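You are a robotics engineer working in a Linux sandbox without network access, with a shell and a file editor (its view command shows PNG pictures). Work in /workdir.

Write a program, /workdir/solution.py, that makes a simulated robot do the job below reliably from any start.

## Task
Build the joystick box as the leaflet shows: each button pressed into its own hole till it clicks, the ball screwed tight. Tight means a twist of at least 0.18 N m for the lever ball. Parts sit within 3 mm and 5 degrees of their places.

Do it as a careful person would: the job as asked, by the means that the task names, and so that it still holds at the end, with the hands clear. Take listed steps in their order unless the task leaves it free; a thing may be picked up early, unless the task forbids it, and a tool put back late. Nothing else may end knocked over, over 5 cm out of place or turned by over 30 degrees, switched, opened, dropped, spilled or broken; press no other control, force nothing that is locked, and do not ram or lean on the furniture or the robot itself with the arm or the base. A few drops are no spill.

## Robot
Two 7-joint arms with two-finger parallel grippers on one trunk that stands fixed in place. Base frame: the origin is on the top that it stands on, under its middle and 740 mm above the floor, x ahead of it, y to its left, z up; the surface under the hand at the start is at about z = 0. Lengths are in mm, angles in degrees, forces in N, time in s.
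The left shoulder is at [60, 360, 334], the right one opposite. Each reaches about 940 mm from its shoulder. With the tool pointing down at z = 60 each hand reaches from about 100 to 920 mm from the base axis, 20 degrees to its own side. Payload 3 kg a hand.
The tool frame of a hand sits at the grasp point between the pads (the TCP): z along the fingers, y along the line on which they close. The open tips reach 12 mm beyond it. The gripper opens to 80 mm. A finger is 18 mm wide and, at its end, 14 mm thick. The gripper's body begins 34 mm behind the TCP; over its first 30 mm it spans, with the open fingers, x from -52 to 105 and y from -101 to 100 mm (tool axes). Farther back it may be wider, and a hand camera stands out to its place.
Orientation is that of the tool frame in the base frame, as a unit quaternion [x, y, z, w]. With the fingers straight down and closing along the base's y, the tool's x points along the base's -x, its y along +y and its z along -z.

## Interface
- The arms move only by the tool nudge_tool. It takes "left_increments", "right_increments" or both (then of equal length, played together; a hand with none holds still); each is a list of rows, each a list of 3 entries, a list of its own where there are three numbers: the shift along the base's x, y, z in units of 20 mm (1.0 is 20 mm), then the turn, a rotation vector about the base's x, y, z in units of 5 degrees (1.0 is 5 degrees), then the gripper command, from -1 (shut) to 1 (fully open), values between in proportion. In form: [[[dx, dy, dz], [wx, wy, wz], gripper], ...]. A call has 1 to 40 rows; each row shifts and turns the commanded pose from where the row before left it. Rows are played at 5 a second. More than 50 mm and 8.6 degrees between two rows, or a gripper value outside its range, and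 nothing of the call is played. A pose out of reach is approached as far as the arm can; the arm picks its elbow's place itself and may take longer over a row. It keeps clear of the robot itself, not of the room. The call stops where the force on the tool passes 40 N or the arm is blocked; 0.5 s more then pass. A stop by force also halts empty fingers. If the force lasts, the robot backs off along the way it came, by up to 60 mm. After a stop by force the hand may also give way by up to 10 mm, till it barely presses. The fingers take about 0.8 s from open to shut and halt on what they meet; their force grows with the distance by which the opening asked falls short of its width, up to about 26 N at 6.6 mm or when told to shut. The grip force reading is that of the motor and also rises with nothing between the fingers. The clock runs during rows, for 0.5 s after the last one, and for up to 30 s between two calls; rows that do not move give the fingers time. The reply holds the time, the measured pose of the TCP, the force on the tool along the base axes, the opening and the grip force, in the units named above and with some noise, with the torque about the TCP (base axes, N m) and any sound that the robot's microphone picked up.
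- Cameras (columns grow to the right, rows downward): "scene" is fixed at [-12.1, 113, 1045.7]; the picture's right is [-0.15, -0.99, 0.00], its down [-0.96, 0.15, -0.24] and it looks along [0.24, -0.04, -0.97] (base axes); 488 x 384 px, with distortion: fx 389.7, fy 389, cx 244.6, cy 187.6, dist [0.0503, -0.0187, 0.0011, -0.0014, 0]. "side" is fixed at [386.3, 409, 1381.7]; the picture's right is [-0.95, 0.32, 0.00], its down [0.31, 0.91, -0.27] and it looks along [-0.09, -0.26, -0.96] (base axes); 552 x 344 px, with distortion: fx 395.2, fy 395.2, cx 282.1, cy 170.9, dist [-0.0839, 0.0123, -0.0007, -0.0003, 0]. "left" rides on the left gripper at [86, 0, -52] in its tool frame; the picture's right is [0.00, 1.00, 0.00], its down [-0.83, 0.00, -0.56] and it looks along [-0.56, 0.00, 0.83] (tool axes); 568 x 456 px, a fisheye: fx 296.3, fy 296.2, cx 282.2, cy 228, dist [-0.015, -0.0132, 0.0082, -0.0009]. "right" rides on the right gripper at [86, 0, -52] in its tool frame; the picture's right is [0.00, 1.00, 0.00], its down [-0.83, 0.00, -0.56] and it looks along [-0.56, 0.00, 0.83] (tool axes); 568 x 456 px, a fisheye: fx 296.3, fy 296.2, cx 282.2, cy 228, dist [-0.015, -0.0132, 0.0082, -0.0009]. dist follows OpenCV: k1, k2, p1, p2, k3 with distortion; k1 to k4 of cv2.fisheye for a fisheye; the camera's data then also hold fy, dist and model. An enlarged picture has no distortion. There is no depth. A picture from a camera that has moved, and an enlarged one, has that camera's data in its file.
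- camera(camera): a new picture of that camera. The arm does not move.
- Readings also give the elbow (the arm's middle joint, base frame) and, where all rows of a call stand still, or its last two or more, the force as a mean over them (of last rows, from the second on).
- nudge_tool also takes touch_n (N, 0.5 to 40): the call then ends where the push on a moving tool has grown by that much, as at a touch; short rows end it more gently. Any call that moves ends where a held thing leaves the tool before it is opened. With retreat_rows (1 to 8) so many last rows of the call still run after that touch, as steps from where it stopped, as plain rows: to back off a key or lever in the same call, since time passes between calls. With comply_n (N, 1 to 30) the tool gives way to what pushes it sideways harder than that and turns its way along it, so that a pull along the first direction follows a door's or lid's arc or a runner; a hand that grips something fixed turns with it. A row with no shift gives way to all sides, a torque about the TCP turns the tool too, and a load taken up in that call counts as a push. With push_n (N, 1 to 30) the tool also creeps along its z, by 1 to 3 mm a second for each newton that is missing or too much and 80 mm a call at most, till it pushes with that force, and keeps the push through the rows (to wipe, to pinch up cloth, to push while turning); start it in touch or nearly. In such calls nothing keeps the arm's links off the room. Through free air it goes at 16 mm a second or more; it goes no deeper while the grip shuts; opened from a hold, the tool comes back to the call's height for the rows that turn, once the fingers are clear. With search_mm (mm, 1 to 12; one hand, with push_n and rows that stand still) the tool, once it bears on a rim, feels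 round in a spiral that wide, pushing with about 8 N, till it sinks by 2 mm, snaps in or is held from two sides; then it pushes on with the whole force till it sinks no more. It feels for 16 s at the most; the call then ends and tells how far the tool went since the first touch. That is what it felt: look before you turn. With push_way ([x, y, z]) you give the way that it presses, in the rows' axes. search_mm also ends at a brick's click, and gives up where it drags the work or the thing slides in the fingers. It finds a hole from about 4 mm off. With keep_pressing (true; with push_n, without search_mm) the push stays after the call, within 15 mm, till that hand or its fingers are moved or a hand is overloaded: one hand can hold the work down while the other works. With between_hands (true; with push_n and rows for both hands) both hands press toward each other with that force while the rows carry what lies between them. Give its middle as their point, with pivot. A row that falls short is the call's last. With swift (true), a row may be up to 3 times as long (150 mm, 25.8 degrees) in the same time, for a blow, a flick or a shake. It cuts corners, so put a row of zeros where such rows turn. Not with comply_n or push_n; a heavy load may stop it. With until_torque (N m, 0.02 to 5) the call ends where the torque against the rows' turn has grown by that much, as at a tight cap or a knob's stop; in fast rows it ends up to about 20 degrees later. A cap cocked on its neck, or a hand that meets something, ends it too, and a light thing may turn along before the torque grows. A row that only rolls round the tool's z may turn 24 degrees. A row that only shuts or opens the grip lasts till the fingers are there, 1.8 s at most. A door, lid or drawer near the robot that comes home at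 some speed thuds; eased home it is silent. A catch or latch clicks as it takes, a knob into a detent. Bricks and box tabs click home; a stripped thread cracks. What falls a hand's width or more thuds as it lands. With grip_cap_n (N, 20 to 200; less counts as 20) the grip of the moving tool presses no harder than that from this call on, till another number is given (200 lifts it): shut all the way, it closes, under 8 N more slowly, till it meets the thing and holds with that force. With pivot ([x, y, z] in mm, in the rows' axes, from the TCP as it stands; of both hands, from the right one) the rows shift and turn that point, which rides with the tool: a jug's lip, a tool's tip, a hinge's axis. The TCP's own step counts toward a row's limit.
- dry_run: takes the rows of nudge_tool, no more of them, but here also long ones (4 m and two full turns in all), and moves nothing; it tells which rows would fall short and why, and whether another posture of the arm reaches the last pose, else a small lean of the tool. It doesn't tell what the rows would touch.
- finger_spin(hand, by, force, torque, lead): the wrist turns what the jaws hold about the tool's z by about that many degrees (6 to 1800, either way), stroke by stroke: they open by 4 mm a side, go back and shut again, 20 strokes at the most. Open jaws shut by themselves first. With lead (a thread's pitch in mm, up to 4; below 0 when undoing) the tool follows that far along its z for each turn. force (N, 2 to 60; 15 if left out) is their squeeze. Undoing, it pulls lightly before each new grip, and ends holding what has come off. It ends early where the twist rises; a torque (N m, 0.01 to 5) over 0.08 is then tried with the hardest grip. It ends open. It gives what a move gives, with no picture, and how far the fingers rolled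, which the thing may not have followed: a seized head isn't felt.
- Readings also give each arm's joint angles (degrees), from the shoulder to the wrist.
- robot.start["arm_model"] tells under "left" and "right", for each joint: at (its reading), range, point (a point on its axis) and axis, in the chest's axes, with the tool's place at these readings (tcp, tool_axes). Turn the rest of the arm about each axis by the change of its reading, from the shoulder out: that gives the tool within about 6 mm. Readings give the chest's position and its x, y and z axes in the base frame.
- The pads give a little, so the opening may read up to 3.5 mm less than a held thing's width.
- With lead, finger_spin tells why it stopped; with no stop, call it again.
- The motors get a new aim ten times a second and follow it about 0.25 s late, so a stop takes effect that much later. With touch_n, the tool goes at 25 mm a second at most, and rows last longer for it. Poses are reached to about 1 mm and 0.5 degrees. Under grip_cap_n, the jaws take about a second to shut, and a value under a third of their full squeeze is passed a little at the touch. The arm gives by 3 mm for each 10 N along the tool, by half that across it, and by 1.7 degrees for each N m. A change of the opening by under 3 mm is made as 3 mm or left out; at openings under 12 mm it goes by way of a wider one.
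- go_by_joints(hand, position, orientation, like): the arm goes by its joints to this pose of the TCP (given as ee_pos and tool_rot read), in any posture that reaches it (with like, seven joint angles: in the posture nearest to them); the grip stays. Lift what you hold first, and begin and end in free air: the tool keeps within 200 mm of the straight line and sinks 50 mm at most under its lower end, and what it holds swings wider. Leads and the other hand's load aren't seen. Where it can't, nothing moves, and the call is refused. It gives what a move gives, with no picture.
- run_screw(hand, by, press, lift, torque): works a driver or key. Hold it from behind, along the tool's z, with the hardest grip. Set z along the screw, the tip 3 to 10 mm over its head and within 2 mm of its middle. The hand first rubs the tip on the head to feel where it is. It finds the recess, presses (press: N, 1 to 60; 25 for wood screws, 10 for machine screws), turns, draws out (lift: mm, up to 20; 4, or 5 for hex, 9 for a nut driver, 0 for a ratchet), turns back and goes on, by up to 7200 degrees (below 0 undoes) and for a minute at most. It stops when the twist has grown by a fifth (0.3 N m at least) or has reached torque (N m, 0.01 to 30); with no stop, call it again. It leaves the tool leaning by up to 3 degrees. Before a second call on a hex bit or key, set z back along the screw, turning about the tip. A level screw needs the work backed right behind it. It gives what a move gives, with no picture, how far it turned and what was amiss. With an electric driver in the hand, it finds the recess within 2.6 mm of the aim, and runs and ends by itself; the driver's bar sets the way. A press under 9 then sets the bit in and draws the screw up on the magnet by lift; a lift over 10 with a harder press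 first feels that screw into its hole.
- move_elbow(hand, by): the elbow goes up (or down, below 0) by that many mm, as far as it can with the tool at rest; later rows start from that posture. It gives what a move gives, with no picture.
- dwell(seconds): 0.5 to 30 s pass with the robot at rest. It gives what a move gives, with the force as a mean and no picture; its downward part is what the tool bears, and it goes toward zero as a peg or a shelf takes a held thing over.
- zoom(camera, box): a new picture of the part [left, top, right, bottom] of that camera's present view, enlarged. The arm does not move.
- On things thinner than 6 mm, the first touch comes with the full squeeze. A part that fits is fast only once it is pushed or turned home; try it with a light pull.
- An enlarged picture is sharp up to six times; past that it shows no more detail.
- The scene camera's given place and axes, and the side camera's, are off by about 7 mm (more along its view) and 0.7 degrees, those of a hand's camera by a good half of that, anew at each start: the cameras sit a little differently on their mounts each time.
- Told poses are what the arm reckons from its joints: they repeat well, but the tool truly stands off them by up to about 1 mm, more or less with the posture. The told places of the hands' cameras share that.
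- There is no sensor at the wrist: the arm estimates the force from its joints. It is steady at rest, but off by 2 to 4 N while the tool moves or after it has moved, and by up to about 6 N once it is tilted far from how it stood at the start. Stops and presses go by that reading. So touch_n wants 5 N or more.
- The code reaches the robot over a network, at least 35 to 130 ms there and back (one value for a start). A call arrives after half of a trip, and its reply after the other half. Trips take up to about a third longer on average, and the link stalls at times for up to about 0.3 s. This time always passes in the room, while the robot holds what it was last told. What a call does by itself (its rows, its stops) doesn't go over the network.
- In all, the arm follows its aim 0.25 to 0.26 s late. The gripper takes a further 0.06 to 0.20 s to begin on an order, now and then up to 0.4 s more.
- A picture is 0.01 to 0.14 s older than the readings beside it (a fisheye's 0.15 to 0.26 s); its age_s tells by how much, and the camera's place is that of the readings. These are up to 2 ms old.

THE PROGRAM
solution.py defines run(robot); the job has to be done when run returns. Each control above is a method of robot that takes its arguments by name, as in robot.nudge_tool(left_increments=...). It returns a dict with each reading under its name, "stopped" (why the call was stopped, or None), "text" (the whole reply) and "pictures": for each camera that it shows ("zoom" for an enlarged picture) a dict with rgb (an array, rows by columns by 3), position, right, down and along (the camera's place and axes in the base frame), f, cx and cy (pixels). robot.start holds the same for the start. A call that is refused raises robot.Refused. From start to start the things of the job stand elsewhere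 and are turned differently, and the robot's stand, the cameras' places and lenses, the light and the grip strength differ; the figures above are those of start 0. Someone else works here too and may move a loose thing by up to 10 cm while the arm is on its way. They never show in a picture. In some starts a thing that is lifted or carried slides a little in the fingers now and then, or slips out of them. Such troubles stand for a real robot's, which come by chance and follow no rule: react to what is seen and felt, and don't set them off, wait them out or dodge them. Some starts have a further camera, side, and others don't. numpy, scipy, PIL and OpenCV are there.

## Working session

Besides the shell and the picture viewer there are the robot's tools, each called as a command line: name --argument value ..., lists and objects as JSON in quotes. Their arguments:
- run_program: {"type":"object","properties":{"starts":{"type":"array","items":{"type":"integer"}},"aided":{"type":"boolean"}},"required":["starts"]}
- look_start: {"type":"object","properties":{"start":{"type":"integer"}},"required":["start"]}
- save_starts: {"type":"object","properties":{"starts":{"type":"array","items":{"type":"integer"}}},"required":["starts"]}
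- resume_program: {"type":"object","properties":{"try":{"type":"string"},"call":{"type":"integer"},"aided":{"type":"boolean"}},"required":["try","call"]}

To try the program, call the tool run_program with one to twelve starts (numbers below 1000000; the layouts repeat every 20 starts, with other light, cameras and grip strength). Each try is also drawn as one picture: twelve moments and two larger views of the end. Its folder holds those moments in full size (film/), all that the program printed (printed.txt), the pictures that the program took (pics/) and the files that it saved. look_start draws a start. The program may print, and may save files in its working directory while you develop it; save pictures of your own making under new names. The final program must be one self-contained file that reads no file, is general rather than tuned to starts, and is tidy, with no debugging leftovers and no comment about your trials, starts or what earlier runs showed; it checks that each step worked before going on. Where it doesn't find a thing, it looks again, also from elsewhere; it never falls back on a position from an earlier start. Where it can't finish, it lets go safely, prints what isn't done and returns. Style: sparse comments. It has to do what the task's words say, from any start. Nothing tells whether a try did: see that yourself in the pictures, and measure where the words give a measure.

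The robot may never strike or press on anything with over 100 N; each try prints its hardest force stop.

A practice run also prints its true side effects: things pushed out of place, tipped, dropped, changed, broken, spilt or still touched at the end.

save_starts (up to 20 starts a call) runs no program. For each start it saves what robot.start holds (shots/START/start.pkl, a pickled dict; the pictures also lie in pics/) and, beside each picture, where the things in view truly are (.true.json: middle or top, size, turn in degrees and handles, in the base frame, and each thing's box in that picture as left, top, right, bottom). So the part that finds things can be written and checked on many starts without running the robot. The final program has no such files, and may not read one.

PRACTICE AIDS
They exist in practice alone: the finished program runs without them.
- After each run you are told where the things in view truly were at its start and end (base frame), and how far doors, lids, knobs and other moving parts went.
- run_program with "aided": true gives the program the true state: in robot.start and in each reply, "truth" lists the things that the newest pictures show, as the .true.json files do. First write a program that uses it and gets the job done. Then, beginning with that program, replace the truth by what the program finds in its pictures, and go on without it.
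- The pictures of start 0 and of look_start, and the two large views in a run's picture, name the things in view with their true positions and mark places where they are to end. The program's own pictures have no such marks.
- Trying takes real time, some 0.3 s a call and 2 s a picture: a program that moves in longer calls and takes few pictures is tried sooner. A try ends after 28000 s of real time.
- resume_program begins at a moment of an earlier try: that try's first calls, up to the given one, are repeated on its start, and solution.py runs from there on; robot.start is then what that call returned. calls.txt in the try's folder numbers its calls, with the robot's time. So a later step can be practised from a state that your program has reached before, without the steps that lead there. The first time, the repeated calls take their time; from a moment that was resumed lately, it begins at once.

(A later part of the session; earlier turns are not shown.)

View /workdir/my/m1.png

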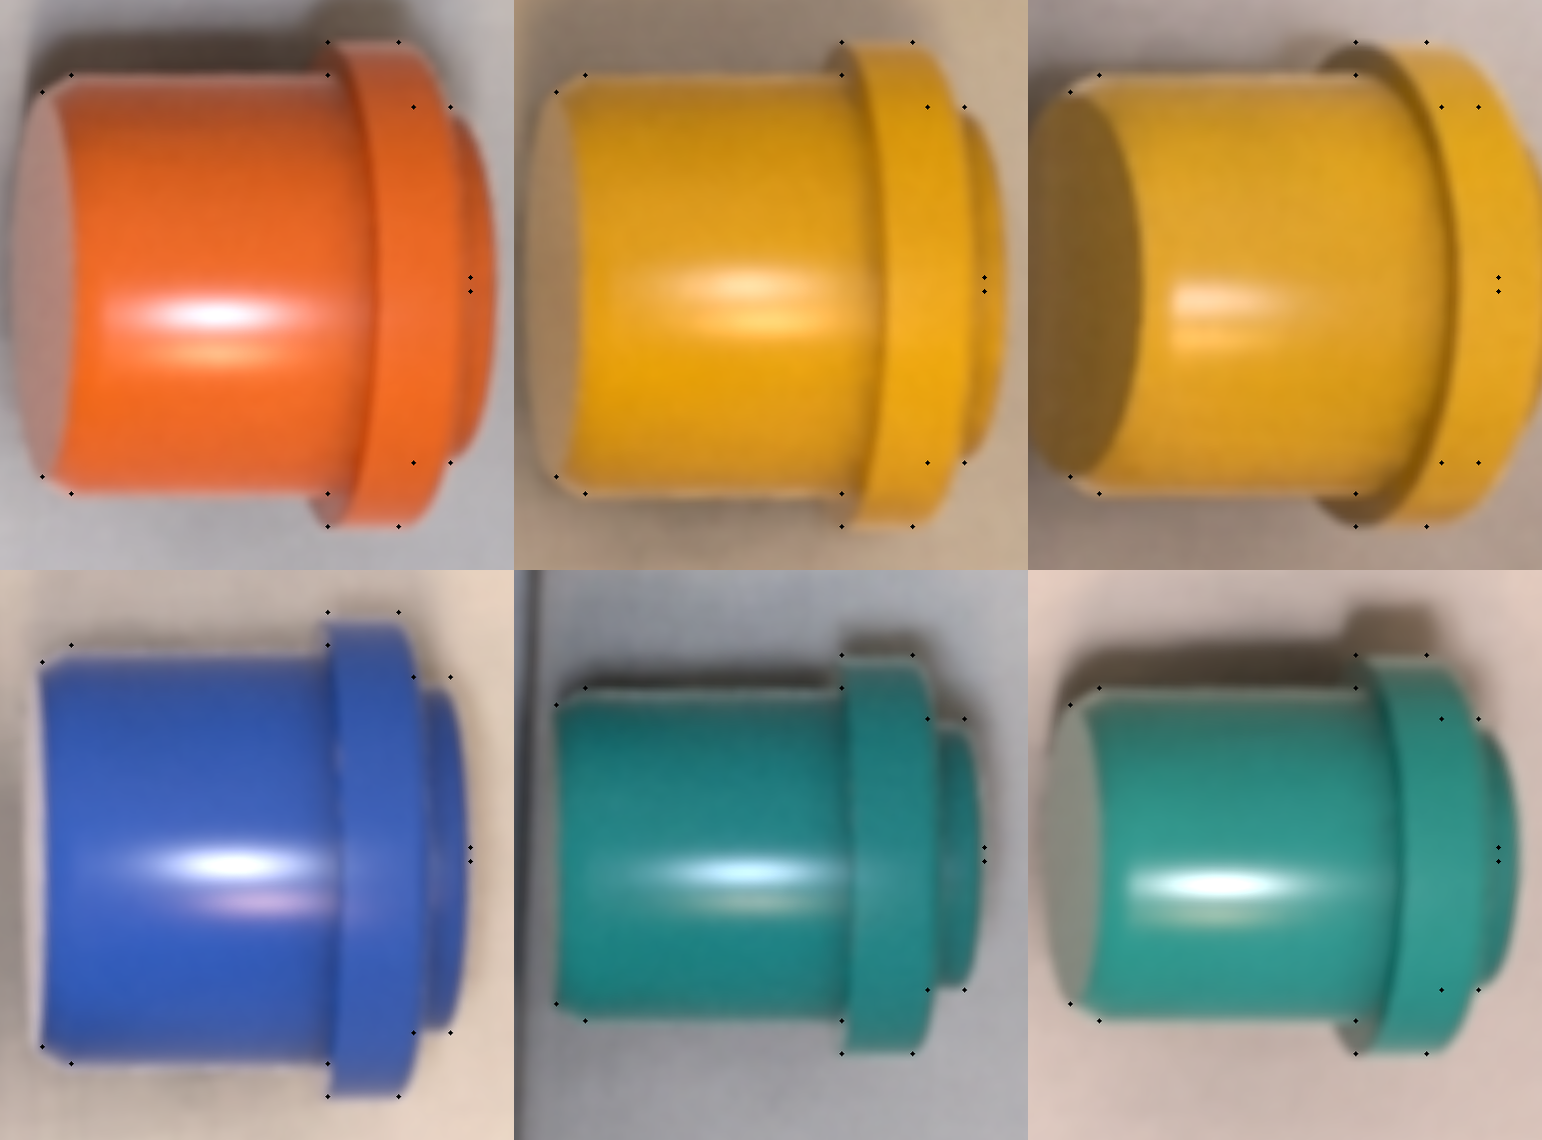

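```bash
cd /workdir && ls -la . src my && cat src/a_head.py src/b_shapes.py
```

```text
.:
total 68
drwxr-xr-x  8 agent agent  4096 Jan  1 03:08 .
drwxr-xr-x 22 root  root   4096 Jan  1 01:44 ..
drwxr-xr-x  2 agent agent  4096 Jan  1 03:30 my
drwxr-xr-x  2 agent agent  4096 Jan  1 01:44 pics
drwxr-xr-x 34 agent agent  4096 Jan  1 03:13 runs
drwxr-xr-x 32 agent agent  4096 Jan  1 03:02 shots
-rw-r--r--  1 agent agent 29822 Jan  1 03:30 solution.py
drwxr-xr-x  2 agent agent  4096 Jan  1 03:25 src
drwxr-xr-x  3 agent agent  4096 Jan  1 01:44 start0

my:
total 11276
drwxr-xr-x 2 agent agent    4096 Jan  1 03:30 .
drwxr-xr-x 8 agent agent    4096 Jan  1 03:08 ..
-rw-r--r-- 1 agent agent   24681 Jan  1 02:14 alltruth.txt
-rw-r--r-- 1 agent agent    2496 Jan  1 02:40 base.py
-rw-r--r-- 1 agent agent     266 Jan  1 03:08 build.py
-rw-r--r-- 1 agent agent   10471 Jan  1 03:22 cal.pkl
-rw-r--r-- 1 agent agent     551 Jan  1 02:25 casefit.pkl
-rw-r--r-- 1 agent agent    2341 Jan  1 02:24 casefit.py
-rw-r--r-- 1 agent agent   29822 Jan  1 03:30 core.py
-rw-r--r-- 1 agent agent     852 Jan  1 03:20 ds.py
-rw-r--r-- 1 agent agent   70926 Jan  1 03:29 fits.pkl
-rw-r--r-- 1 agent agent    1529 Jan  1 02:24 geo.py
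-rw-r--r-- 1 agent agent 4011736 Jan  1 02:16 hands.png
-rw-r--r-- 1 agent agent  915863 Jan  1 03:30 m1.png
-rw-r--r-- 1 agent agent 1202545 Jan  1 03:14 m2.png
-rw-r--r-- 1 agent agent    1641 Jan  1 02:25 meas.py
-rw-r--r-- 1 agent agent     699 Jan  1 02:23 mont.py
-rw-r--r-- 1 agent agent    1281 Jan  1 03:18 o1.py
-rw-r--r-- 1 agent agent    1308 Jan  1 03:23 o2.py
-rw-r--r-- 1 agent agent    1416 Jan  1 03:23 o3.py
-rw-r--r-- 1 agent agent    1006 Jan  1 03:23 o4.py
-rw-r--r-- 1 agent agent    1280 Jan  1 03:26 o5.py
-rw-r--r-- 1 agent agent     489 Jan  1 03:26 o6.py
-rw-r--r-- 1 agent agent    1337 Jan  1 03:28 o7.py
-rw-r--r-- 1 agent agent     553 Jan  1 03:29 o8.py
-rw-r--r-- 1 agent agent     914 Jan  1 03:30 o9.py
-rw-r--r-- 1 agent agent     692 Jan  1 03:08 rec.py
-rw-r--r-- 1 agent agent   15501 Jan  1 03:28 scenes.pkl
-rw-r--r-- 1 agent agent 2659889 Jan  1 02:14 scenes0.png
-rw-r--r-- 1 agent agent 2482947 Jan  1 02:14 scenes1.png
-rw-r--r-- 1 agent agent     681 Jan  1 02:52 showdry.py
-rw-r--r-- 1 agent agent    2375 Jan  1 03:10 t_collect.py
-rw-r--r-- 1 agent agent     463 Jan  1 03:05 tab.py
-rw-r--r-- 1 agent agent     179 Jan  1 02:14 truth.py

src:
total 44
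drwxr-xr-x 2 agent agent  4096 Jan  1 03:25 .
drwxr-xr-x 8 agent agent  4096 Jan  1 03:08 ..
-rw-r--r-- 1 agent agent  2424 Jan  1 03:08 a_head.py
-rw-r--r-- 1 agent agent  5989 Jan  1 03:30 b_shapes.py
-rw-r--r-- 1 agent agent  9171 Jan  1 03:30 c_view.py
-rw-r--r-- 1 agent agent 12238 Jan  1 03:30 d_scene.py
"""Assembles the joystick box: eight buttons, then sleeve, dust washer and lever ball."""
from dataclasses import dataclass

import cv2
import numpy as np
from scipy.ndimage import gaussian_filter1d, map_coordinates
from scipy.optimize import linear_sum_assignment
from scipy.spatial.transform import Rotation

UP = np.array([0.0, 0.0, 1.0])
TOOL_DOWN = np.diag([-1.0, 1.0, -1.0])
CAMERA_PLACE = np.array([86.0, 0.0, -52.0])
CAMERA_AXES = np.array([[0, 1, 0], [-0.8267, 0, -0.5626], [-0.5626, 0, 0.8267]]).T

# The kit, in mm. Places on the case are from the middle of its top.
BOARD_TOP, CASE_TOP = 9.0, 59.0
BOARD_HALF, CASE_HALF = np.array([150.0, 400.0]), np.array([85.0, 140.0])
SHAFT, SHAFT_HEIGHT = np.array([-12.0, 88.0, 0.0]), 41.0
HOLES = {"teal": (58, 44), "purple": (58, 4),
         "red": (4, -4), "yellow": (16, -46), "green": (12, -88),
         "blue": (-40, -4), "white": (-28, -46), "orange": (-32, -88)}
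SMALL_BUTTONS = ("teal", "purple")
STEPS = [*HOLES, "sleeve", "washer", "ball"]


class Trouble(Exception):
    """A step did not go as planned."""


def unit(v):
    return v / (np.linalg.norm(v, axis=-1, keepdims=True) + 1e-12)


def turn(vector):
    return Rotation.from_rotvec(vector, degrees=True).as_matrix()


def turn_between(first, second):
    return Rotation.from_matrix(second @ first.T).as_rotvec(degrees=True)


def angle(a, b):
    return np.degrees(np.arccos(np.clip(unit(a) @ unit(b), -1, 1)))


def swing(a, b):
    """Rotation vector of the shortest turn from direction a to direction b."""
    return unit(np.cross(a, b)) * angle(a, b)


def wrap(degrees):
    return (degrees + 180) % 360 - 180


def heading(v):
    return np.degrees(np.arctan2(v[1], v[0]))


def tool_axes(yaw, pitch=0.0):
    return turn(UP * yaw) @ turn([0, pitch, 0]) @ TOOL_DOWN


@dataclass
class Pose:
    p: np.ndarray
    R: np.ndarray

    def __matmul__(self, other):
        return Pose(self.out(other.p), self.R @ other.R)

    def inverse(self):
        return Pose(-self.p @ self.R, self.R.T)

    def out(self, points):
        return np.asarray(points) @ self.R.T + self.p

    def into(self, points):
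        return (np.asarray(points) - self.p) @ self.R

    def shifted(self, shift):
        return Pose(self.p + shift, self.R)

    def nudged(self, change):
        return Pose(self.p + change[:3], turn(change[3:]) @ self.R)

    @property
    def axis(self):
        return self.R[:, 2]


def circle(centre, radius, count):
    """Points and tangents of a circle about the z axis."""
    a = np.linspace(0, 2 * np.pi, count, endpoint=False)
    radial = np.c_[np.cos(a), np.sin(a), 0 * a]
    return np.hstack([centre + radius * radial, np.cross(UP, radial)])


def segment(start, end, spacing):
    start, end = np.asarray(start, float), np.asarray(end, float)
    count = max(1, round(np.linalg.norm(end - start) / spacing))
    points = start + (np.arange(count)[:, None] + 0.5) / count * (end - start)
    return np.hstack([points, np.tile(unit(end - start), (count, 1))])


def rectangle(half, spacing, middle=(0, 0)):
    corners = np.array([[1, 1, 0], [-1, 1, 0], [-1, -1, 0], [1, -1, 0]]) * [*half, 0] + [*middle, 0]
    return np.vstack([segment(corners[i - 1], corners[i], spacing) for i in range(4)])


def box_gap(points, low, high):
    beyond = np.maximum(np.subtract(low, points), points - high)
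    return np.linalg.norm(np.maximum(beyond, 0), axis=-1) + np.minimum(beyond.max(-1), 0)


def cylinder_gap(points, radius, low, high):
    flat = np.stack([np.hypot(points[..., 0], points[..., 1]), points[..., 2]], -1)
    return box_gap(flat, [-radius, low], [radius, high])


def box_hides(frame, low, high, eye, points):
    eye = frame.into(eye)
    ray = frame.into(points) - eye + 1e-9
    a, b = (low - eye) / ray, (high - eye) / ray
    enter, leave = np.minimum(a, b).max(-1), np.maximum(a, b).min(-1)
    return (enter < leave) & (enter < 1) & (leave > 0)


class Turned:
    """A part that is round about its z axis, given as (height, radius) corners from foot to top."""

    def __init__(self, corners, bore=0.0, creases=(0, 1)):
        self.corners = np.array(corners, float)
        self.half_height = self.corners[-1, 0] / 2
        self.corners[:, 0] -= self.half_height
        self.radius, self.bore = self.corners[:, 1].max(), bore
        rims = [*self.corners[list(creases)], *((z, bore) for z in self.corners[[0, -1], 0] if bore)]
        self.rims = np.vstack([circle(UP * z, r, max(24, round(2.5 * r))) for z, r in rims])
        levels = np.linspace(-self.half_height, self.half_height, 9)
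        sides = [circle(UP * z, self.radius_at(z), 24) for z in levels]
        self.skin = np.vstack([self.rims, *sides])[:, :3]

    def radius_at(self, z):
        return np.interp(z, *self.corners.T, left=0, right=0)

    def flanks(self, eye):
        lines = []
        for (z0, r0), (z1, r1) in zip(self.corners, self.corners[1:]):
            if r0 == r1 < np.hypot(*eye[:2]):
                aside = np.degrees(np.arccos(r0 / np.hypot(*eye[:2])))
                for bearing in heading(eye) + np.array([aside, -aside]):
                    point = turn(UP * bearing)[:, 0] * r0
                    lines.append(segment(point + UP * z0, point + UP * z1, 1.5))
        return lines

    def outline(self, eye):
        """The edges seen from eye, as points and tangents."""
        edges = np.vstack([self.rims, *self.flanks(eye)])
        points = edges[:, None, :3]
        probes = points + unit(eye - points) * np.geomspace(0.5, 45, 22)[:, None]
        r, z = np.hypot(probes[..., 0], probes[..., 1]), probes[..., 2]
        solid = (r < self.radius_at(z) - 0.12) & (r > self.bore + 0.12)
        return edges[~solid.any(1)]


class Ball(Turned):
    """A sphere with a flat foot and a threaded hole in it."""

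    def __init__(self, radius, foot):
        z = np.linspace(-foot, radius, 34)
        super().__init__(np.c_[z + foot, np.sqrt(radius ** 2 - z ** 2)])
        self.middle = UP * (foot - self.half_height)
        self.rims = np.vstack([circle(-UP * self.half_height, r, 16) for r in (self.corners[0, 1], 3)])

    def flanks(self, eye):
        sight = eye - self.middle
        back = self.radius ** 2 / np.linalg.norm(sight)
        ring = circle(UP * back, np.sqrt(self.radius ** 2 - back ** 2), 90)
        facing = turn(swing(UP, sight))
        ring = np.hstack([ring[:, :3] @ facing.T + self.middle, ring[:, 3:] @ facing.T])
        return [ring[ring[:, 2] > -self.half_height]]


def button(hole):
    body, flange, cap = hole - 0.3, hole + 2, hole - 2.5
    return Turned([(0, body - 1.2), (2, body), (20, body), (20.01, flange), (25, flange), (26, cap),
                   (28.6, cap), (30, 0.5)], creases=(0, 2, 3, 4, 5, 6))


def hole_radius(name):
    return 12.0 if name in SMALL_BUTTONS else 15.0


SHAPES = {name: button(hole_radius(name)) for name in HOLES}
SHAPES["sleeve"] = Turned([(0, 7), (32, 7)], bore=5)
SHAPES["washer"] = Turned([(0, 19), (2, 19)], bore=7.65)
SHAPES["ball"] = Ball(17.5, 15.5)

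BADGE, BADGE_RADIUS = np.array([31.5, 68.7, 0.0]), 8.6
LEAFLET_SLOPE, LEAFLET_LENGTH, LEAFLET_HALF_WIDTH = turn([0, -60, 0]), 308.0, 210.5
PANEL_MIDDLE, PANEL_HALF = (51.0, -135.2), np.array([34.2, 56.8])


def case_edges(filled=()):
    holes = [circle(np.r_[place, 0], hole_radius(name), 32) for name, place in HOLES.items()
             if name not in filled]
    return np.vstack([rectangle(CASE_HALF, 5), circle(BADGE, BADGE_RADIUS, 32), *holes])


def on_leaflet(edges):
    """From the sheet's plane (x up the slope, y across) to the frame at the leaflet's foot."""
    return (edges.reshape(-1, 3) @ LEAFLET_SLOPE.T).reshape(edges.shape)


def hand_boxes(opening):
    """The hand in the tool frame: two pads, their stems, the body and the camera."""
    half = opening / 2
    finger = [((-9, half, -9), (9, half + 14, 12)), ((-10, half + 2, -20), (10, half + 26, -4)),
              ((-10, half + 12, -34), (10, half + 40, -14))]
    boxes = [(np.minimum(np.multiply(a, m), np.multiply(b, m)), np.maximum(np.multiply(a, m), np.multiply(b, m)))
             for a, b in finger for m in ((1, 1, 1), (1, -1, 1))]
    body = [((-24, -102, -110), (24, 102, -34)), ((-32, -60, -105), (32, 60, -50)),
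            ((-52, -20, -86), (-24, 20, -43))]
    return boxes + [tuple(np.array(box, float)) for box in body]


CAMERA_BOXES = [((68, -16, -72), (105, 16, -34)), ((24, -12, -90), (80, 12, -60))]
```

```bash
cd /workdir && cat src/c_view.py src/d_scene.py
```

```text
def tones(light):
    """Brightness and two colour differences, with colour counting for more than shade."""
    mix = np.float32([[0.33, 0.33, 0.33], [1.2, -1.2, 0], [0, -1.2, 1.2]])
    return (light + 0.001) ** 0.35 @ mix.T


class View:
    """A picture of a hand camera, with the pose of the tool that carried it."""

    def __init__(self, picture, tcp, mount, opening):
        self.rgb = picture["rgb"]
        self.light = cv2.GaussianBlur((self.rgb / np.float32(255)) ** 2.2, (0, 0), 0.9)
        self.focal = np.array([picture["f"], picture.get("fy", picture["f"])])
        self.centre = np.array([picture["cx"], picture["cy"]])
        self.dist = picture["dist"] if picture.get("model") == "fisheye" else None
        told = np.array([picture["right"], picture["down"], picture["along"]]).T
        self.tool = Pose(tcp, Rotation.from_matrix(told @ CAMERA_AXES.T).as_matrix())
        self.screens = [(self.tool, low - 0.7, high + 0.7) for low, high in hand_boxes(opening)]
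        self.set_mount(mount)

    def set_mount(self, mount):
        self.eye = self.tool @ Pose(CAMERA_PLACE, CAMERA_AXES).nudged(mount)

    def project(self, points):
        q = self.eye.into(points)
        if self.dist is None:
            flat = q[..., :2] / np.maximum(q[..., 2:], 1e-3)
        else:
            r = np.linalg.norm(q[..., :2], axis=-1, keepdims=True) + 1e-9
            theta = np.minimum(np.arctan2(r, q[..., 2:]), 1.4)
            bend = 1 + sum(k * theta ** (2 * i + 2) for i, k in enumerate(self.dist))
            flat = q[..., :2] / r * theta * bend
        return flat * self.focal + self.centre

    def scale(self, point):
        """Pixels to the millimetre at a point."""
        depth = self.eye.into(point)
        return self.focal[0] / max(depth[2] if self.dist is None else np.linalg.norm(depth), 1)

    def sees(self, points, screens=()):
        pixels, size = self.project(points), np.array(self.rgb.shape[1::-1])
        seen = np.all((pixels >= 3) & (pixels <= size - 4), axis=-1)
        if self.dist is not None:
            seen &= np.linalg.norm(pixels - self.centre, axis=-1) < 0.51 * size[0]
        for screen in (*self.screens, *screens):
            seen &= ~box_hides(*screen, self.eye.p, points)
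        return seen

    def sample(self, pixels):
        pixels = pixels.astype(np.float32)
        return cv2.remap(self.light, pixels[..., 0], pixels[..., 1], cv2.INTER_LINEAR,
                         borderMode=cv2.BORDER_REPLICATE)

    def colours(self, points):
        return self.sample(self.project(points)) ** (1 / 2.2)

    def edges_near(self, points, tangents, reach):
        """The strongest edge within reach mm across each point: pixel, normal and a weight from 0 to 1."""
        pixels = self.project(points)
        along = unit(self.project(points + 0.05 * tangents) - pixels)
        normal = np.c_[along[:, 1], -along[:, 0]]
        span = max(1.5, reach * self.scale(points.mean(0)))
        steps = np.arange(-np.ceil(span) - 3, np.ceil(span) + 3.1, 0.5)
        line = pixels[:, None] + normal[:, None] * steps[:, None]
        profile = sum(self.sample(line + along[:, None] * side) for side in (-1.5, 0, 1.5)) / 3
        slope = np.linalg.norm(gaussian_filter1d(tones(profile), 1.5, axis=1, order=1), axis=-1)
        inner = slope[:, 1:-1]
        peaks = (inner >= slope[:, :-2]) & (inner >= slope[:, 2:]) & (np.abs(steps[1:-1]) <= span)
        strength = peaks * inner ** 2 / (inner ** 2 + 0.004 ** 2)
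        best = (strength * inner ** 0.5 * np.exp(-(steps[1:-1] / span) ** 2)).argmax(1)
        # Blur mixes light, so an edge is placed in linear light.
        rise = (gaussian_filter1d(profile, 1.0, axis=1, order=1) ** 2).sum(-1) ** 2 + 1e-30
        offset = steps[best + 1]
        for _ in range(2):
            pull = rise * np.exp(-((steps - offset[:, None]) / 1.5) ** 2)
            offset = np.clip(pull @ steps / pull.sum(1), steps[best + 1] - 1.5, steps[best + 1] + 1.5)
        return pixels + normal * offset[:, None], normal, strength[np.arange(len(best)), best]


class Match:
    """Edges of a model, paired with those found in a view."""

    def __init__(self, view, pose, edges, reach, screens=()):
        seen = view.sees(pose.out(edges[:, :3]), screens)
        self.view, self.points, self.share = view, edges[seen, :3], seen.mean()
        self.found, self.normal, self.weight = np.zeros((0, 2)), np.zeros((0, 2)), np.zeros(0)
        self.scale = view.scale(pose.p)
        if seen.any():
            self.found, self.normal, self.weight = view.edges_near(
                pose.out(self.points), edges[seen, 3:] @ pose.R.T, reach)

    def misses(self, pose):
        """How far each edge lies off, in mm."""
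        return ((self.view.project(pose.out(self.points)) - self.found) * self.normal).sum(1) / self.scale

    def support(self, pose, within):
        return (self.weight * np.exp(-(self.misses(pose) / within) ** 2)).sum() / (len(self.weight) + 8)


def robust_step(misses, weight, doubts, x, reach):
    """Moves x so that the misses shrink, outliers aside, and the doubts (in sigmas) stay small."""
    def both(x):
        return np.concatenate([misses(x), doubts(x)])

    value = both(x)
    slopes = np.array([both(x + 0.02 * e) - value for e in np.eye(len(x))]).T / 0.02
    step, count = np.zeros(len(x)), len(weight)
    for _ in range(6):
        left = (value + slopes @ step)[:count]
        trust = weight / (1 + (3 * left / reach) ** 2) ** 2 / (0.3 + reach / 2) ** 2
        weighted = slopes.T * np.r_[trust, np.ones(len(value) - count)]
        step = np.linalg.solve(weighted @ slopes + 1e-4 * np.eye(len(x)), -weighted @ value)
    return x + step


def level_pose(x):
    return Pose(np.array(x[:3], float), turn(UP * x[3]))


def fit_level(views, edges, pose, reaches, screens=(), leeway=0.3):
    """Fits a flat model that lies level, about at the given height. Gives its pose and the support for it."""
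    x = np.r_[pose.p, heading(pose.R[:, 0])]
    for reach in reaches:
        matches = [Match(view, level_pose(x), edges, reach, screens) for view in views]
        x = robust_step(lambda x: np.concatenate([m.misses(level_pose(x)) for m in matches]),
                        np.concatenate([m.weight for m in matches]),
                        lambda x: [(x[2] - pose.p[2]) / leeway], x, reach)
    return level_pose(x), max(m.support(level_pose(x), reaches[-1]) for m in matches)


def ground_grid(height, step):
    x, y = np.meshgrid(np.arange(0, 700, step), np.arange(-700, 800, step), indexing="ij")
    return np.stack([x, y, np.full(x.shape, height)], -1).astype(float)


def find_case(view, filled=(), leeway=0.3):
    """Matches a sketch of the case's top at every heading and fits the best guesses."""
    step, half = 4, 44
    grid = ground_grid(CASE_TOP, step)
    seen = view.sees(grid)
    colour = view.colours(grid)
    colour /= np.median(colour[seen], axis=0)
    darkness = 1 - np.minimum(colour.mean(-1), 1)
    violet = np.clip((colour[..., 2] - colour[..., 1]) / (colour.mean(-1) + 0.1), -0.5, 0.3)
    image = np.dstack([darkness, 2 * violet]) * seen[..., None]
    image = cv2.copyMakeBorder(image.astype(np.float32), *[half] * 4, cv2.BORDER_CONSTANT)
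    span = np.arange(-half, half + 1) * step
    flat = np.dstack(np.meshgrid(span, span, indexing="ij"))
    guesses = []
    for yaw in range(-90, 90, 4):
        outside = box_gap(flat @ turn(UP * yaw)[:2, :2], -CASE_HALF, CASE_HALF)
        sketch = 1.0 * ((outside > -40) & (outside < 0)) - 1.3 * ((outside >= 0) & (outside < 22))
        score = cv2.matchTemplate(image, np.dstack([sketch] * 2).astype(np.float32), cv2.TM_CCORR)
        guesses.append((score.max(), yaw, grid[np.unravel_index(score.argmax(), score.shape)]))
    guesses.sort(key=lambda guess: -guess[0])
    fits = [fit_level([view], case_edges(filled), Pose(place, turn(UP * (yaw + flip))),
                      (14, 10, 6, 4, 2.5, 2), leeway=leeway)
            for _, yaw, place in guesses[:3] for flip in (0, 180)]
    return max(fits, key=lambda fit: fit[1])


def fit_mount(views):
    """Finds how a camera sits on its hand, from views of the case from several sides."""
    for view in views:
        view.set_mount(np.zeros(6))
    seen = [find_case(view, leeway=10)[0] for view in views]
    system = np.vstack([*(np.hstack([np.eye(3), -view.tool.R]) for view in views), np.eye(6)[2]])
    start = np.linalg.lstsq(system, np.r_[np.concatenate([case.p for case in seen]), CASE_TOP])[0]
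    x = np.r_[start[:3], heading(seen[0].R[:, 0]), start[3:], np.zeros(3)]

    def mounted(x):
        for view in views:
            view.set_mount(x[4:])
        return level_pose(x)

    def misses(x):
        pose = mounted(x)
        return np.concatenate([m.misses(pose) for m in matches])

    for reach in (8, 5, 3, 2, 1.2, 1.0):
        matches = [Match(view, mounted(x), case_edges(), reach) for view in views]
        x = robust_step(misses, np.concatenate([m.weight for m in matches]),
                        lambda x: np.r_[(x[2] - CASE_TOP) / 0.3, x[4:7] / 10, x[7:]], x, reach)
    return x[4:], mounted(x), min(m.support(level_pose(x), 1.0) for m in matches)


ORIGIN = Pose(np.zeros(3), np.eye(3))
SHOULDERS = {"left": np.array([60.0, 360.0, 334.0]), "right": np.array([60.0, -360.0, 334.0])}
TABLE_HALF_WIDTH = 636.0
HUES = {"red": (-15, 10), "ball": (-15, 10), "orange": (10, 25), "wood": (25, 38), "yellow": (38, 65),
        "green": (95, 155), "teal": (155, 203), "blue": (205, 240), "purple": (242, 300)}
LOOKALIKES = {"red": "ball", "ball": "red", "white": "washer", "washer": "white"}


class Scene:
    """What is known of the workplace."""

    def __init__(self):
        self.case = self.board = self.leaflet = self.rest = None
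        self.loose = {}
        self.fitted = []

    def seat(self, name):
        """Where a part's middle belongs."""
        if name in HOLES:
            return self.case.out([*HOLES[name], -5.0])
        above = 32.0 if name == "ball" else 0.0
        return self.case.out(SHAFT + UP * (above + SHAPES[name].half_height))

    def ground_gap(self, points):
        board = box_gap(self.board.into(points), [*-BOARD_HALF, -30], [*BOARD_HALF, 0])
        return np.minimum(points[..., 2], board)

    def gap(self, points, without=None):
        """How far each point is from all that stands in the room."""
        on_case = self.case.into(points)
        lever = 18 if "ball" in self.fitted else 7
        gaps = [self.ground_gap(points),
                TABLE_HALF_WIDTH - np.abs(self.board.into(points)[..., 1]),
                box_gap(on_case, [*-CASE_HALF, -60], [*CASE_HALF, 0]),
                cylinder_gap(on_case - SHAFT, lever, 0, 66 if "ball" in self.fitted else SHAFT_HEIGHT),
                box_gap(self.leaflet.into(points) @ LEAFLET_SLOPE, [0, -LEAFLET_HALF_WIDTH, -300],
                        [LEAFLET_LENGTH, LEAFLET_HALF_WIDTH, 0]),
                box_gap(points, [-60, -50, 0], [60, 50, 2000]),
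                box_gap(points, [0, -30, 60], [85, 30, 170])]
        if self.rest is not None:
            frame, half = self.rest
            gaps.append(box_gap(frame.into(points), [*-half, 0], [*half, 15 if without == "washer" else 25]))
        placed = {name: Pose(self.seat(name), np.eye(3)) for name in self.fitted if name in HOLES}
        for name, pose in {**self.loose, **placed}.items():
            if name != without:
                shape = SHAPES[name]
                gaps.append(cylinder_gap(pose.into(points), shape.radius, -shape.half_height, shape.half_height))
        return np.min(gaps, axis=0)

    def screens(self):
        return [(self.case, np.r_[-CASE_HALF, -50], np.r_[CASE_HALF, -0.1])]

    def resting(self, name, near, sight, axis):
        """The pose of a part with this axis that rests on the ground, on the line of sight through near."""
        pose = Pose(near, turn(swing(UP, axis + [1e-6, 0, 0])))
        for _ in range(4):
            pose = pose.shifted(-sight / sight[2] * self.ground_gap(pose.out(SHAPES[name].skin)).min())
        return pose


def find_board(views, scene):
    start = Pose(np.r_[scene.case.p[:2], BOARD_TOP], scene.case.R)
    return fit_level(views, rectangle(BOARD_HALF, 12), start, (40, 20, 10, 5, 3, 2), scene.screens())


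def find_leaflet(views, case):
    """Finds the leaflet by the dark panel in its lower right corner."""
    inner, outer = (on_leaflet(rectangle(PANEL_HALF + rim, 12, PANEL_MIDDLE))[:, :3] for rim in (-4, 4))
    x, y = np.meshgrid(np.arange(100, 330, 4), np.arange(-300, 300, 4), indexing="ij")
    feet = np.c_[x.ravel(), y.ravel(), np.zeros(x.size)] + [*case.p[:2], 0]
    score = 0
    for view in views:
        dark, light = (view.colours(feet[:, None] + ring).mean(-1) for ring in (inner, outer))
        contrast = 1 - np.percentile(dark, 75, axis=1) / (np.percentile(light, 25, axis=1) + 0.01)
        score = score + np.maximum(contrast, 0) * view.sees(feet + inner.mean(0))
    sheet = rectangle((150.5, LEAFLET_HALF_WIDTH), 10, (156.5, 0))
    edges = on_leaflet(np.vstack([rectangle(PANEL_HALF, 3, PANEL_MIDDLE), sheet]))
    return fit_level(views, edges, Pose(feet[score.argmax()], np.eye(3)), (8, 6, 4, 3, 2))


def hue_and_saturation(colours):
    hsv = cv2.cvtColor(np.ascontiguousarray(colours, np.float32), cv2.COLOR_RGB2HSV)
    return (hsv[..., 0] + 40) % 360 - 40, hsv[..., 1], hsv[..., 2]


def has_colour(name, colours):
    """Which of these white-balanced colours suit a part."""
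    hue, saturation, value = hue_and_saturation(colours)
    if name in HUES:
        return (hue > HUES[name][0]) & (hue < HUES[name][1]) & (saturation > 0.3)
    return value < 0.55 if name == "sleeve" else (saturation < 0.3) & (value > 0.45)


def disc(radius):
    return cv2.getStructuringElement(cv2.MORPH_ELLIPSE, (2 * radius + 1,) * 2)


class GroundMap:
    """A wide view laid out on the table, to spot the loose parts in."""
    STEP = 2

    def __init__(self, view, scene):
        self.grid = grid = ground_grid(20, self.STEP)
        sheet = Pose(scene.leaflet.p, scene.leaflet.R @ LEAFLET_SLOPE)
        screens = [(scene.case, np.r_[-CASE_HALF - 5, -52], np.r_[CASE_HALF + 5, 3]),
                   (scene.case, SHAFT - [19, 19, 0], SHAFT + [19, 19, 66]),
                   (sheet, np.array([8, -216, -300]), np.array([320, 216, 2])),
                   (ORIGIN, np.array([-60, -58, 0]), np.array([58, 58, 80])),
                   (ORIGIN, np.array([-60, -36, 60]), np.array([92, 36, 175]))]
        for shoulder in SHOULDERS.values():
            base = Pose(shoulder * [1, 1, 0], np.eye(3))
            screens += [(base, np.array([-160, -104, 0]), np.array([45, 104, 30])),
                        (base, np.array([-160, -72, 0]), np.array([78, 72, 400]))]
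        on_board = scene.board.into(grid)[..., :2]
        self.open = view.sees(grid, screens) & (np.abs(on_board[..., 1]) < TABLE_HALF_WIDTH - 25)
        self.open &= on_board[..., 0] < 340
        colours = view.colours(grid)
        self.white = np.median(colours[self.open], axis=0) if self.open.any() else np.ones(3)
        self.colours = colours / self.white
        self.steepness = unit(view.eye.p - grid)[..., 2]

    def likelihood(self, name):
        if name in HUES:
            return (has_colour(name, self.colours) & self.open).astype(np.float32)
        _, saturation, value = hue_and_saturation(self.colours)
        if name == "sleeve":
            around = cv2.morphologyEx(value, cv2.MORPH_CLOSE, disc(9))
            return np.clip(2 - 2.5 * value / (around + 0.01), 0, 1) * (saturation < 0.45) * self.open
        other = cv2.dilate(((saturation > 0.55) | (value < 0.3) | ~self.open).astype(np.uint8), disc(3))
        slope = np.dstack(np.gradient(cv2.GaussianBlur(np.log(value + 0.05), (0, 0), 0.8)))
        slope *= ((other == 0) & (saturation < 0.3))[..., None] / np.hypot(0.03, np.linalg.norm(slope, axis=-1))[..., None]
        xx, xy, yy = (cv2.GaussianBlur(slope[..., i] * slope[..., j], (0, 0), 5) for i, j in ((0, 0), (0, 1), (1, 1)))
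        return 2.5 * (xx + yy - np.hypot(xx - yy, 2 * xy))

    def spots(self, name, count=4):
        """The likeliest places of a part, with their scores."""
        radius = round(SHAPES[name].radius / self.STEP)
        kernel = disc(radius).astype(np.float32)
        score = cv2.filter2D(self.likelihood(name).astype(np.float32), -1, kernel / kernel.sum())
        score = cv2.GaussianBlur(score, (0, 0), radius / 3) * self.steepness ** 2
        spots = []
        while len(spots) < count and score.max() > 0.12:
            row, column = np.unravel_index(score.argmax(), score.shape)
            spots.append((float(score.max()), self.grid[row, column]))
            cv2.circle(score, (int(column), int(row)), 15, 0, -1)
        return spots

    def find_rest(self):
        """The wooden rest of the washer, as a frame and half sizes."""
        wood = cv2.morphologyEx(self.likelihood("wood").astype(np.uint8), cv2.MORPH_CLOSE, disc(2))
        for contour in cv2.findContours(wood, cv2.RETR_EXTERNAL, cv2.CHAIN_APPROX_SIMPLE)[0]:
            flat = self.grid[contour[:, 0, 1], contour[:, 0, 0], :2].astype(np.float32)
            middle, size, yaw = cv2.minAreaRect(flat)
            if 30 < min(size) < 55 and 55 < max(size) < 130:
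                return Pose(np.r_[middle, 0], turn(UP * yaw)), np.array(size) / 2 + 2
        return None


def fit_part(view, name, start, reaches, doubts, screens=()):
    """Fits a part's outline to a view. Gives its pose and the support for it."""
    x = np.zeros(6)
    for reach in reaches:
        pose = start.nudged(x)
        match = Match(view, pose, SHAPES[name].outline(pose.into(view.eye.p)), reach, screens)
        x = robust_step(lambda x: match.misses(start.nudged(x)), match.weight,
                        lambda x: np.r_[doubts(start.nudged(x)), x[3:] @ start.axis, x[:3] / 30], x, reach)
    pose = start.nudged(x)
    return pose, match.support(pose, 0.4) * min(1, match.share / 0.5)


def rough_scores(view, name, poses, reach, screens=()):
    """Slides the outline of each pose over the picture. Gives the best score and place of each."""
    scale = view.scale(poses[0].p)
    image = cv2.GaussianBlur(tones(view.light), (0, 0), max(0.5, 0.35 * scale))
    slopes = np.stack(np.gradient(image, axis=(1, 0)), -1) * scale
    span = np.arange(-reach, reach + 0.1, 1.0)
    shifts = np.stack(np.meshgrid(span, span), -1).reshape(-1, 2)
    results = []
    for pose in poses:
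        edges = SHAPES[name].outline(pose.into(view.eye.p))
        edges = edges[view.sees(pose.out(edges[:, :3]), screens)]
        points = pose.out(edges[:, :3])
        pixels = view.project(points)
        along = unit(view.project(points + 0.05 * edges[:, 3:] @ pose.R.T) - pixels)
        moves = shifts @ view.eye.R[:, :2].T
        at = pixels + (view.project(pose.p + moves) - view.project(pose.p))[:, None]
        at = np.clip(np.round(at).astype(int), 0, np.array(image.shape[1::-1]) - 1)
        slope = slopes[at[..., 1], at[..., 0]]
        across = ((slope[..., 0] * along[:, 1:] - slope[..., 1] * along[:, :1]) ** 2).sum(-1)
        score = (across ** 2 / ((slope ** 2).sum((-1, -2)) + 1e-9) / (across + 0.05 ** 2)).sum(1) / (len(edges) + 30)
        results.append((score.max(), pose.shifted(moves[score.argmax()])))
    return sorted(results, key=lambda result: -result[0])


def tilted(tilt, bearing):
    return turn(UP * bearing) @ turn([0, tilt, 0]) @ UP


def resting_axes(name):
    """The ways in which a part can come to rest, as directions of its axis."""
    if name == "ball":
        return [UP]
    axes = [UP] + [tilted(22, bearing) for bearing in range(0, 360, 30)]
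    if name in HOLES:
        axes += [-UP] + [tilted(83, bearing) for bearing in range(0, 360, 12)]
    if name == "sleeve":
        axes += [tilted(tilt, bearing) for tilt in (65, 90) for bearing in range(0, 360, 12)]
    return axes


def examine(view, scene, name, near, axes=None, reach=9):
    """The pose of a loose part that lies about at near, and the support for it."""
    sight, skin = unit(near - view.eye.p), SHAPES[name].skin
    poses = [scene.resting(name, near, sight, axis) for axis in axes or resting_axes(name)]
    if name == "washer":
        poses += [poses[0].shifted(sight / sight[2] * rise) for rise in (6, 12)]
    ranked = rough_scores(view, name, poses, reach, scene.screens())
    level = [pose for _, pose in ranked if abs(pose.axis[2]) > 0.999]
    fits = []
    for start in [pose for _, pose in ranked if abs(pose.axis[2]) <= 0.999][:4] + level[:2]:
        is_level = abs(start.axis[2]) > 0.999

        def doubts(pose):
            height = scene.ground_gap(pose.out(skin)).min()
            lean = (pose.axis - start.axis) / (0.005 if is_level else 0.2)
            return np.r_[height / (20 if name == "washer" else 0.3), lean]

        pose, support = fit_part(view, name, start, (2.5, 2, 1.5, 1, 0.7), doubts, scene.screens())
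        fits.append((support + 0.04 * is_level, pose))
    support, pose = max(fits, key=lambda fit: fit[0])
    return pose, support


def colour_share(view, name, pose, white):
    """How much of a part's outline is filled with its colour."""
    shape = SHAPES[name]
    points = pose.out(shape.skin * [0.8, 0.8, 0.8])
    points = points[view.sees(points)]
    return has_colour(name, view.colours(points[None]) / white).mean() if len(points) else 0.0
```

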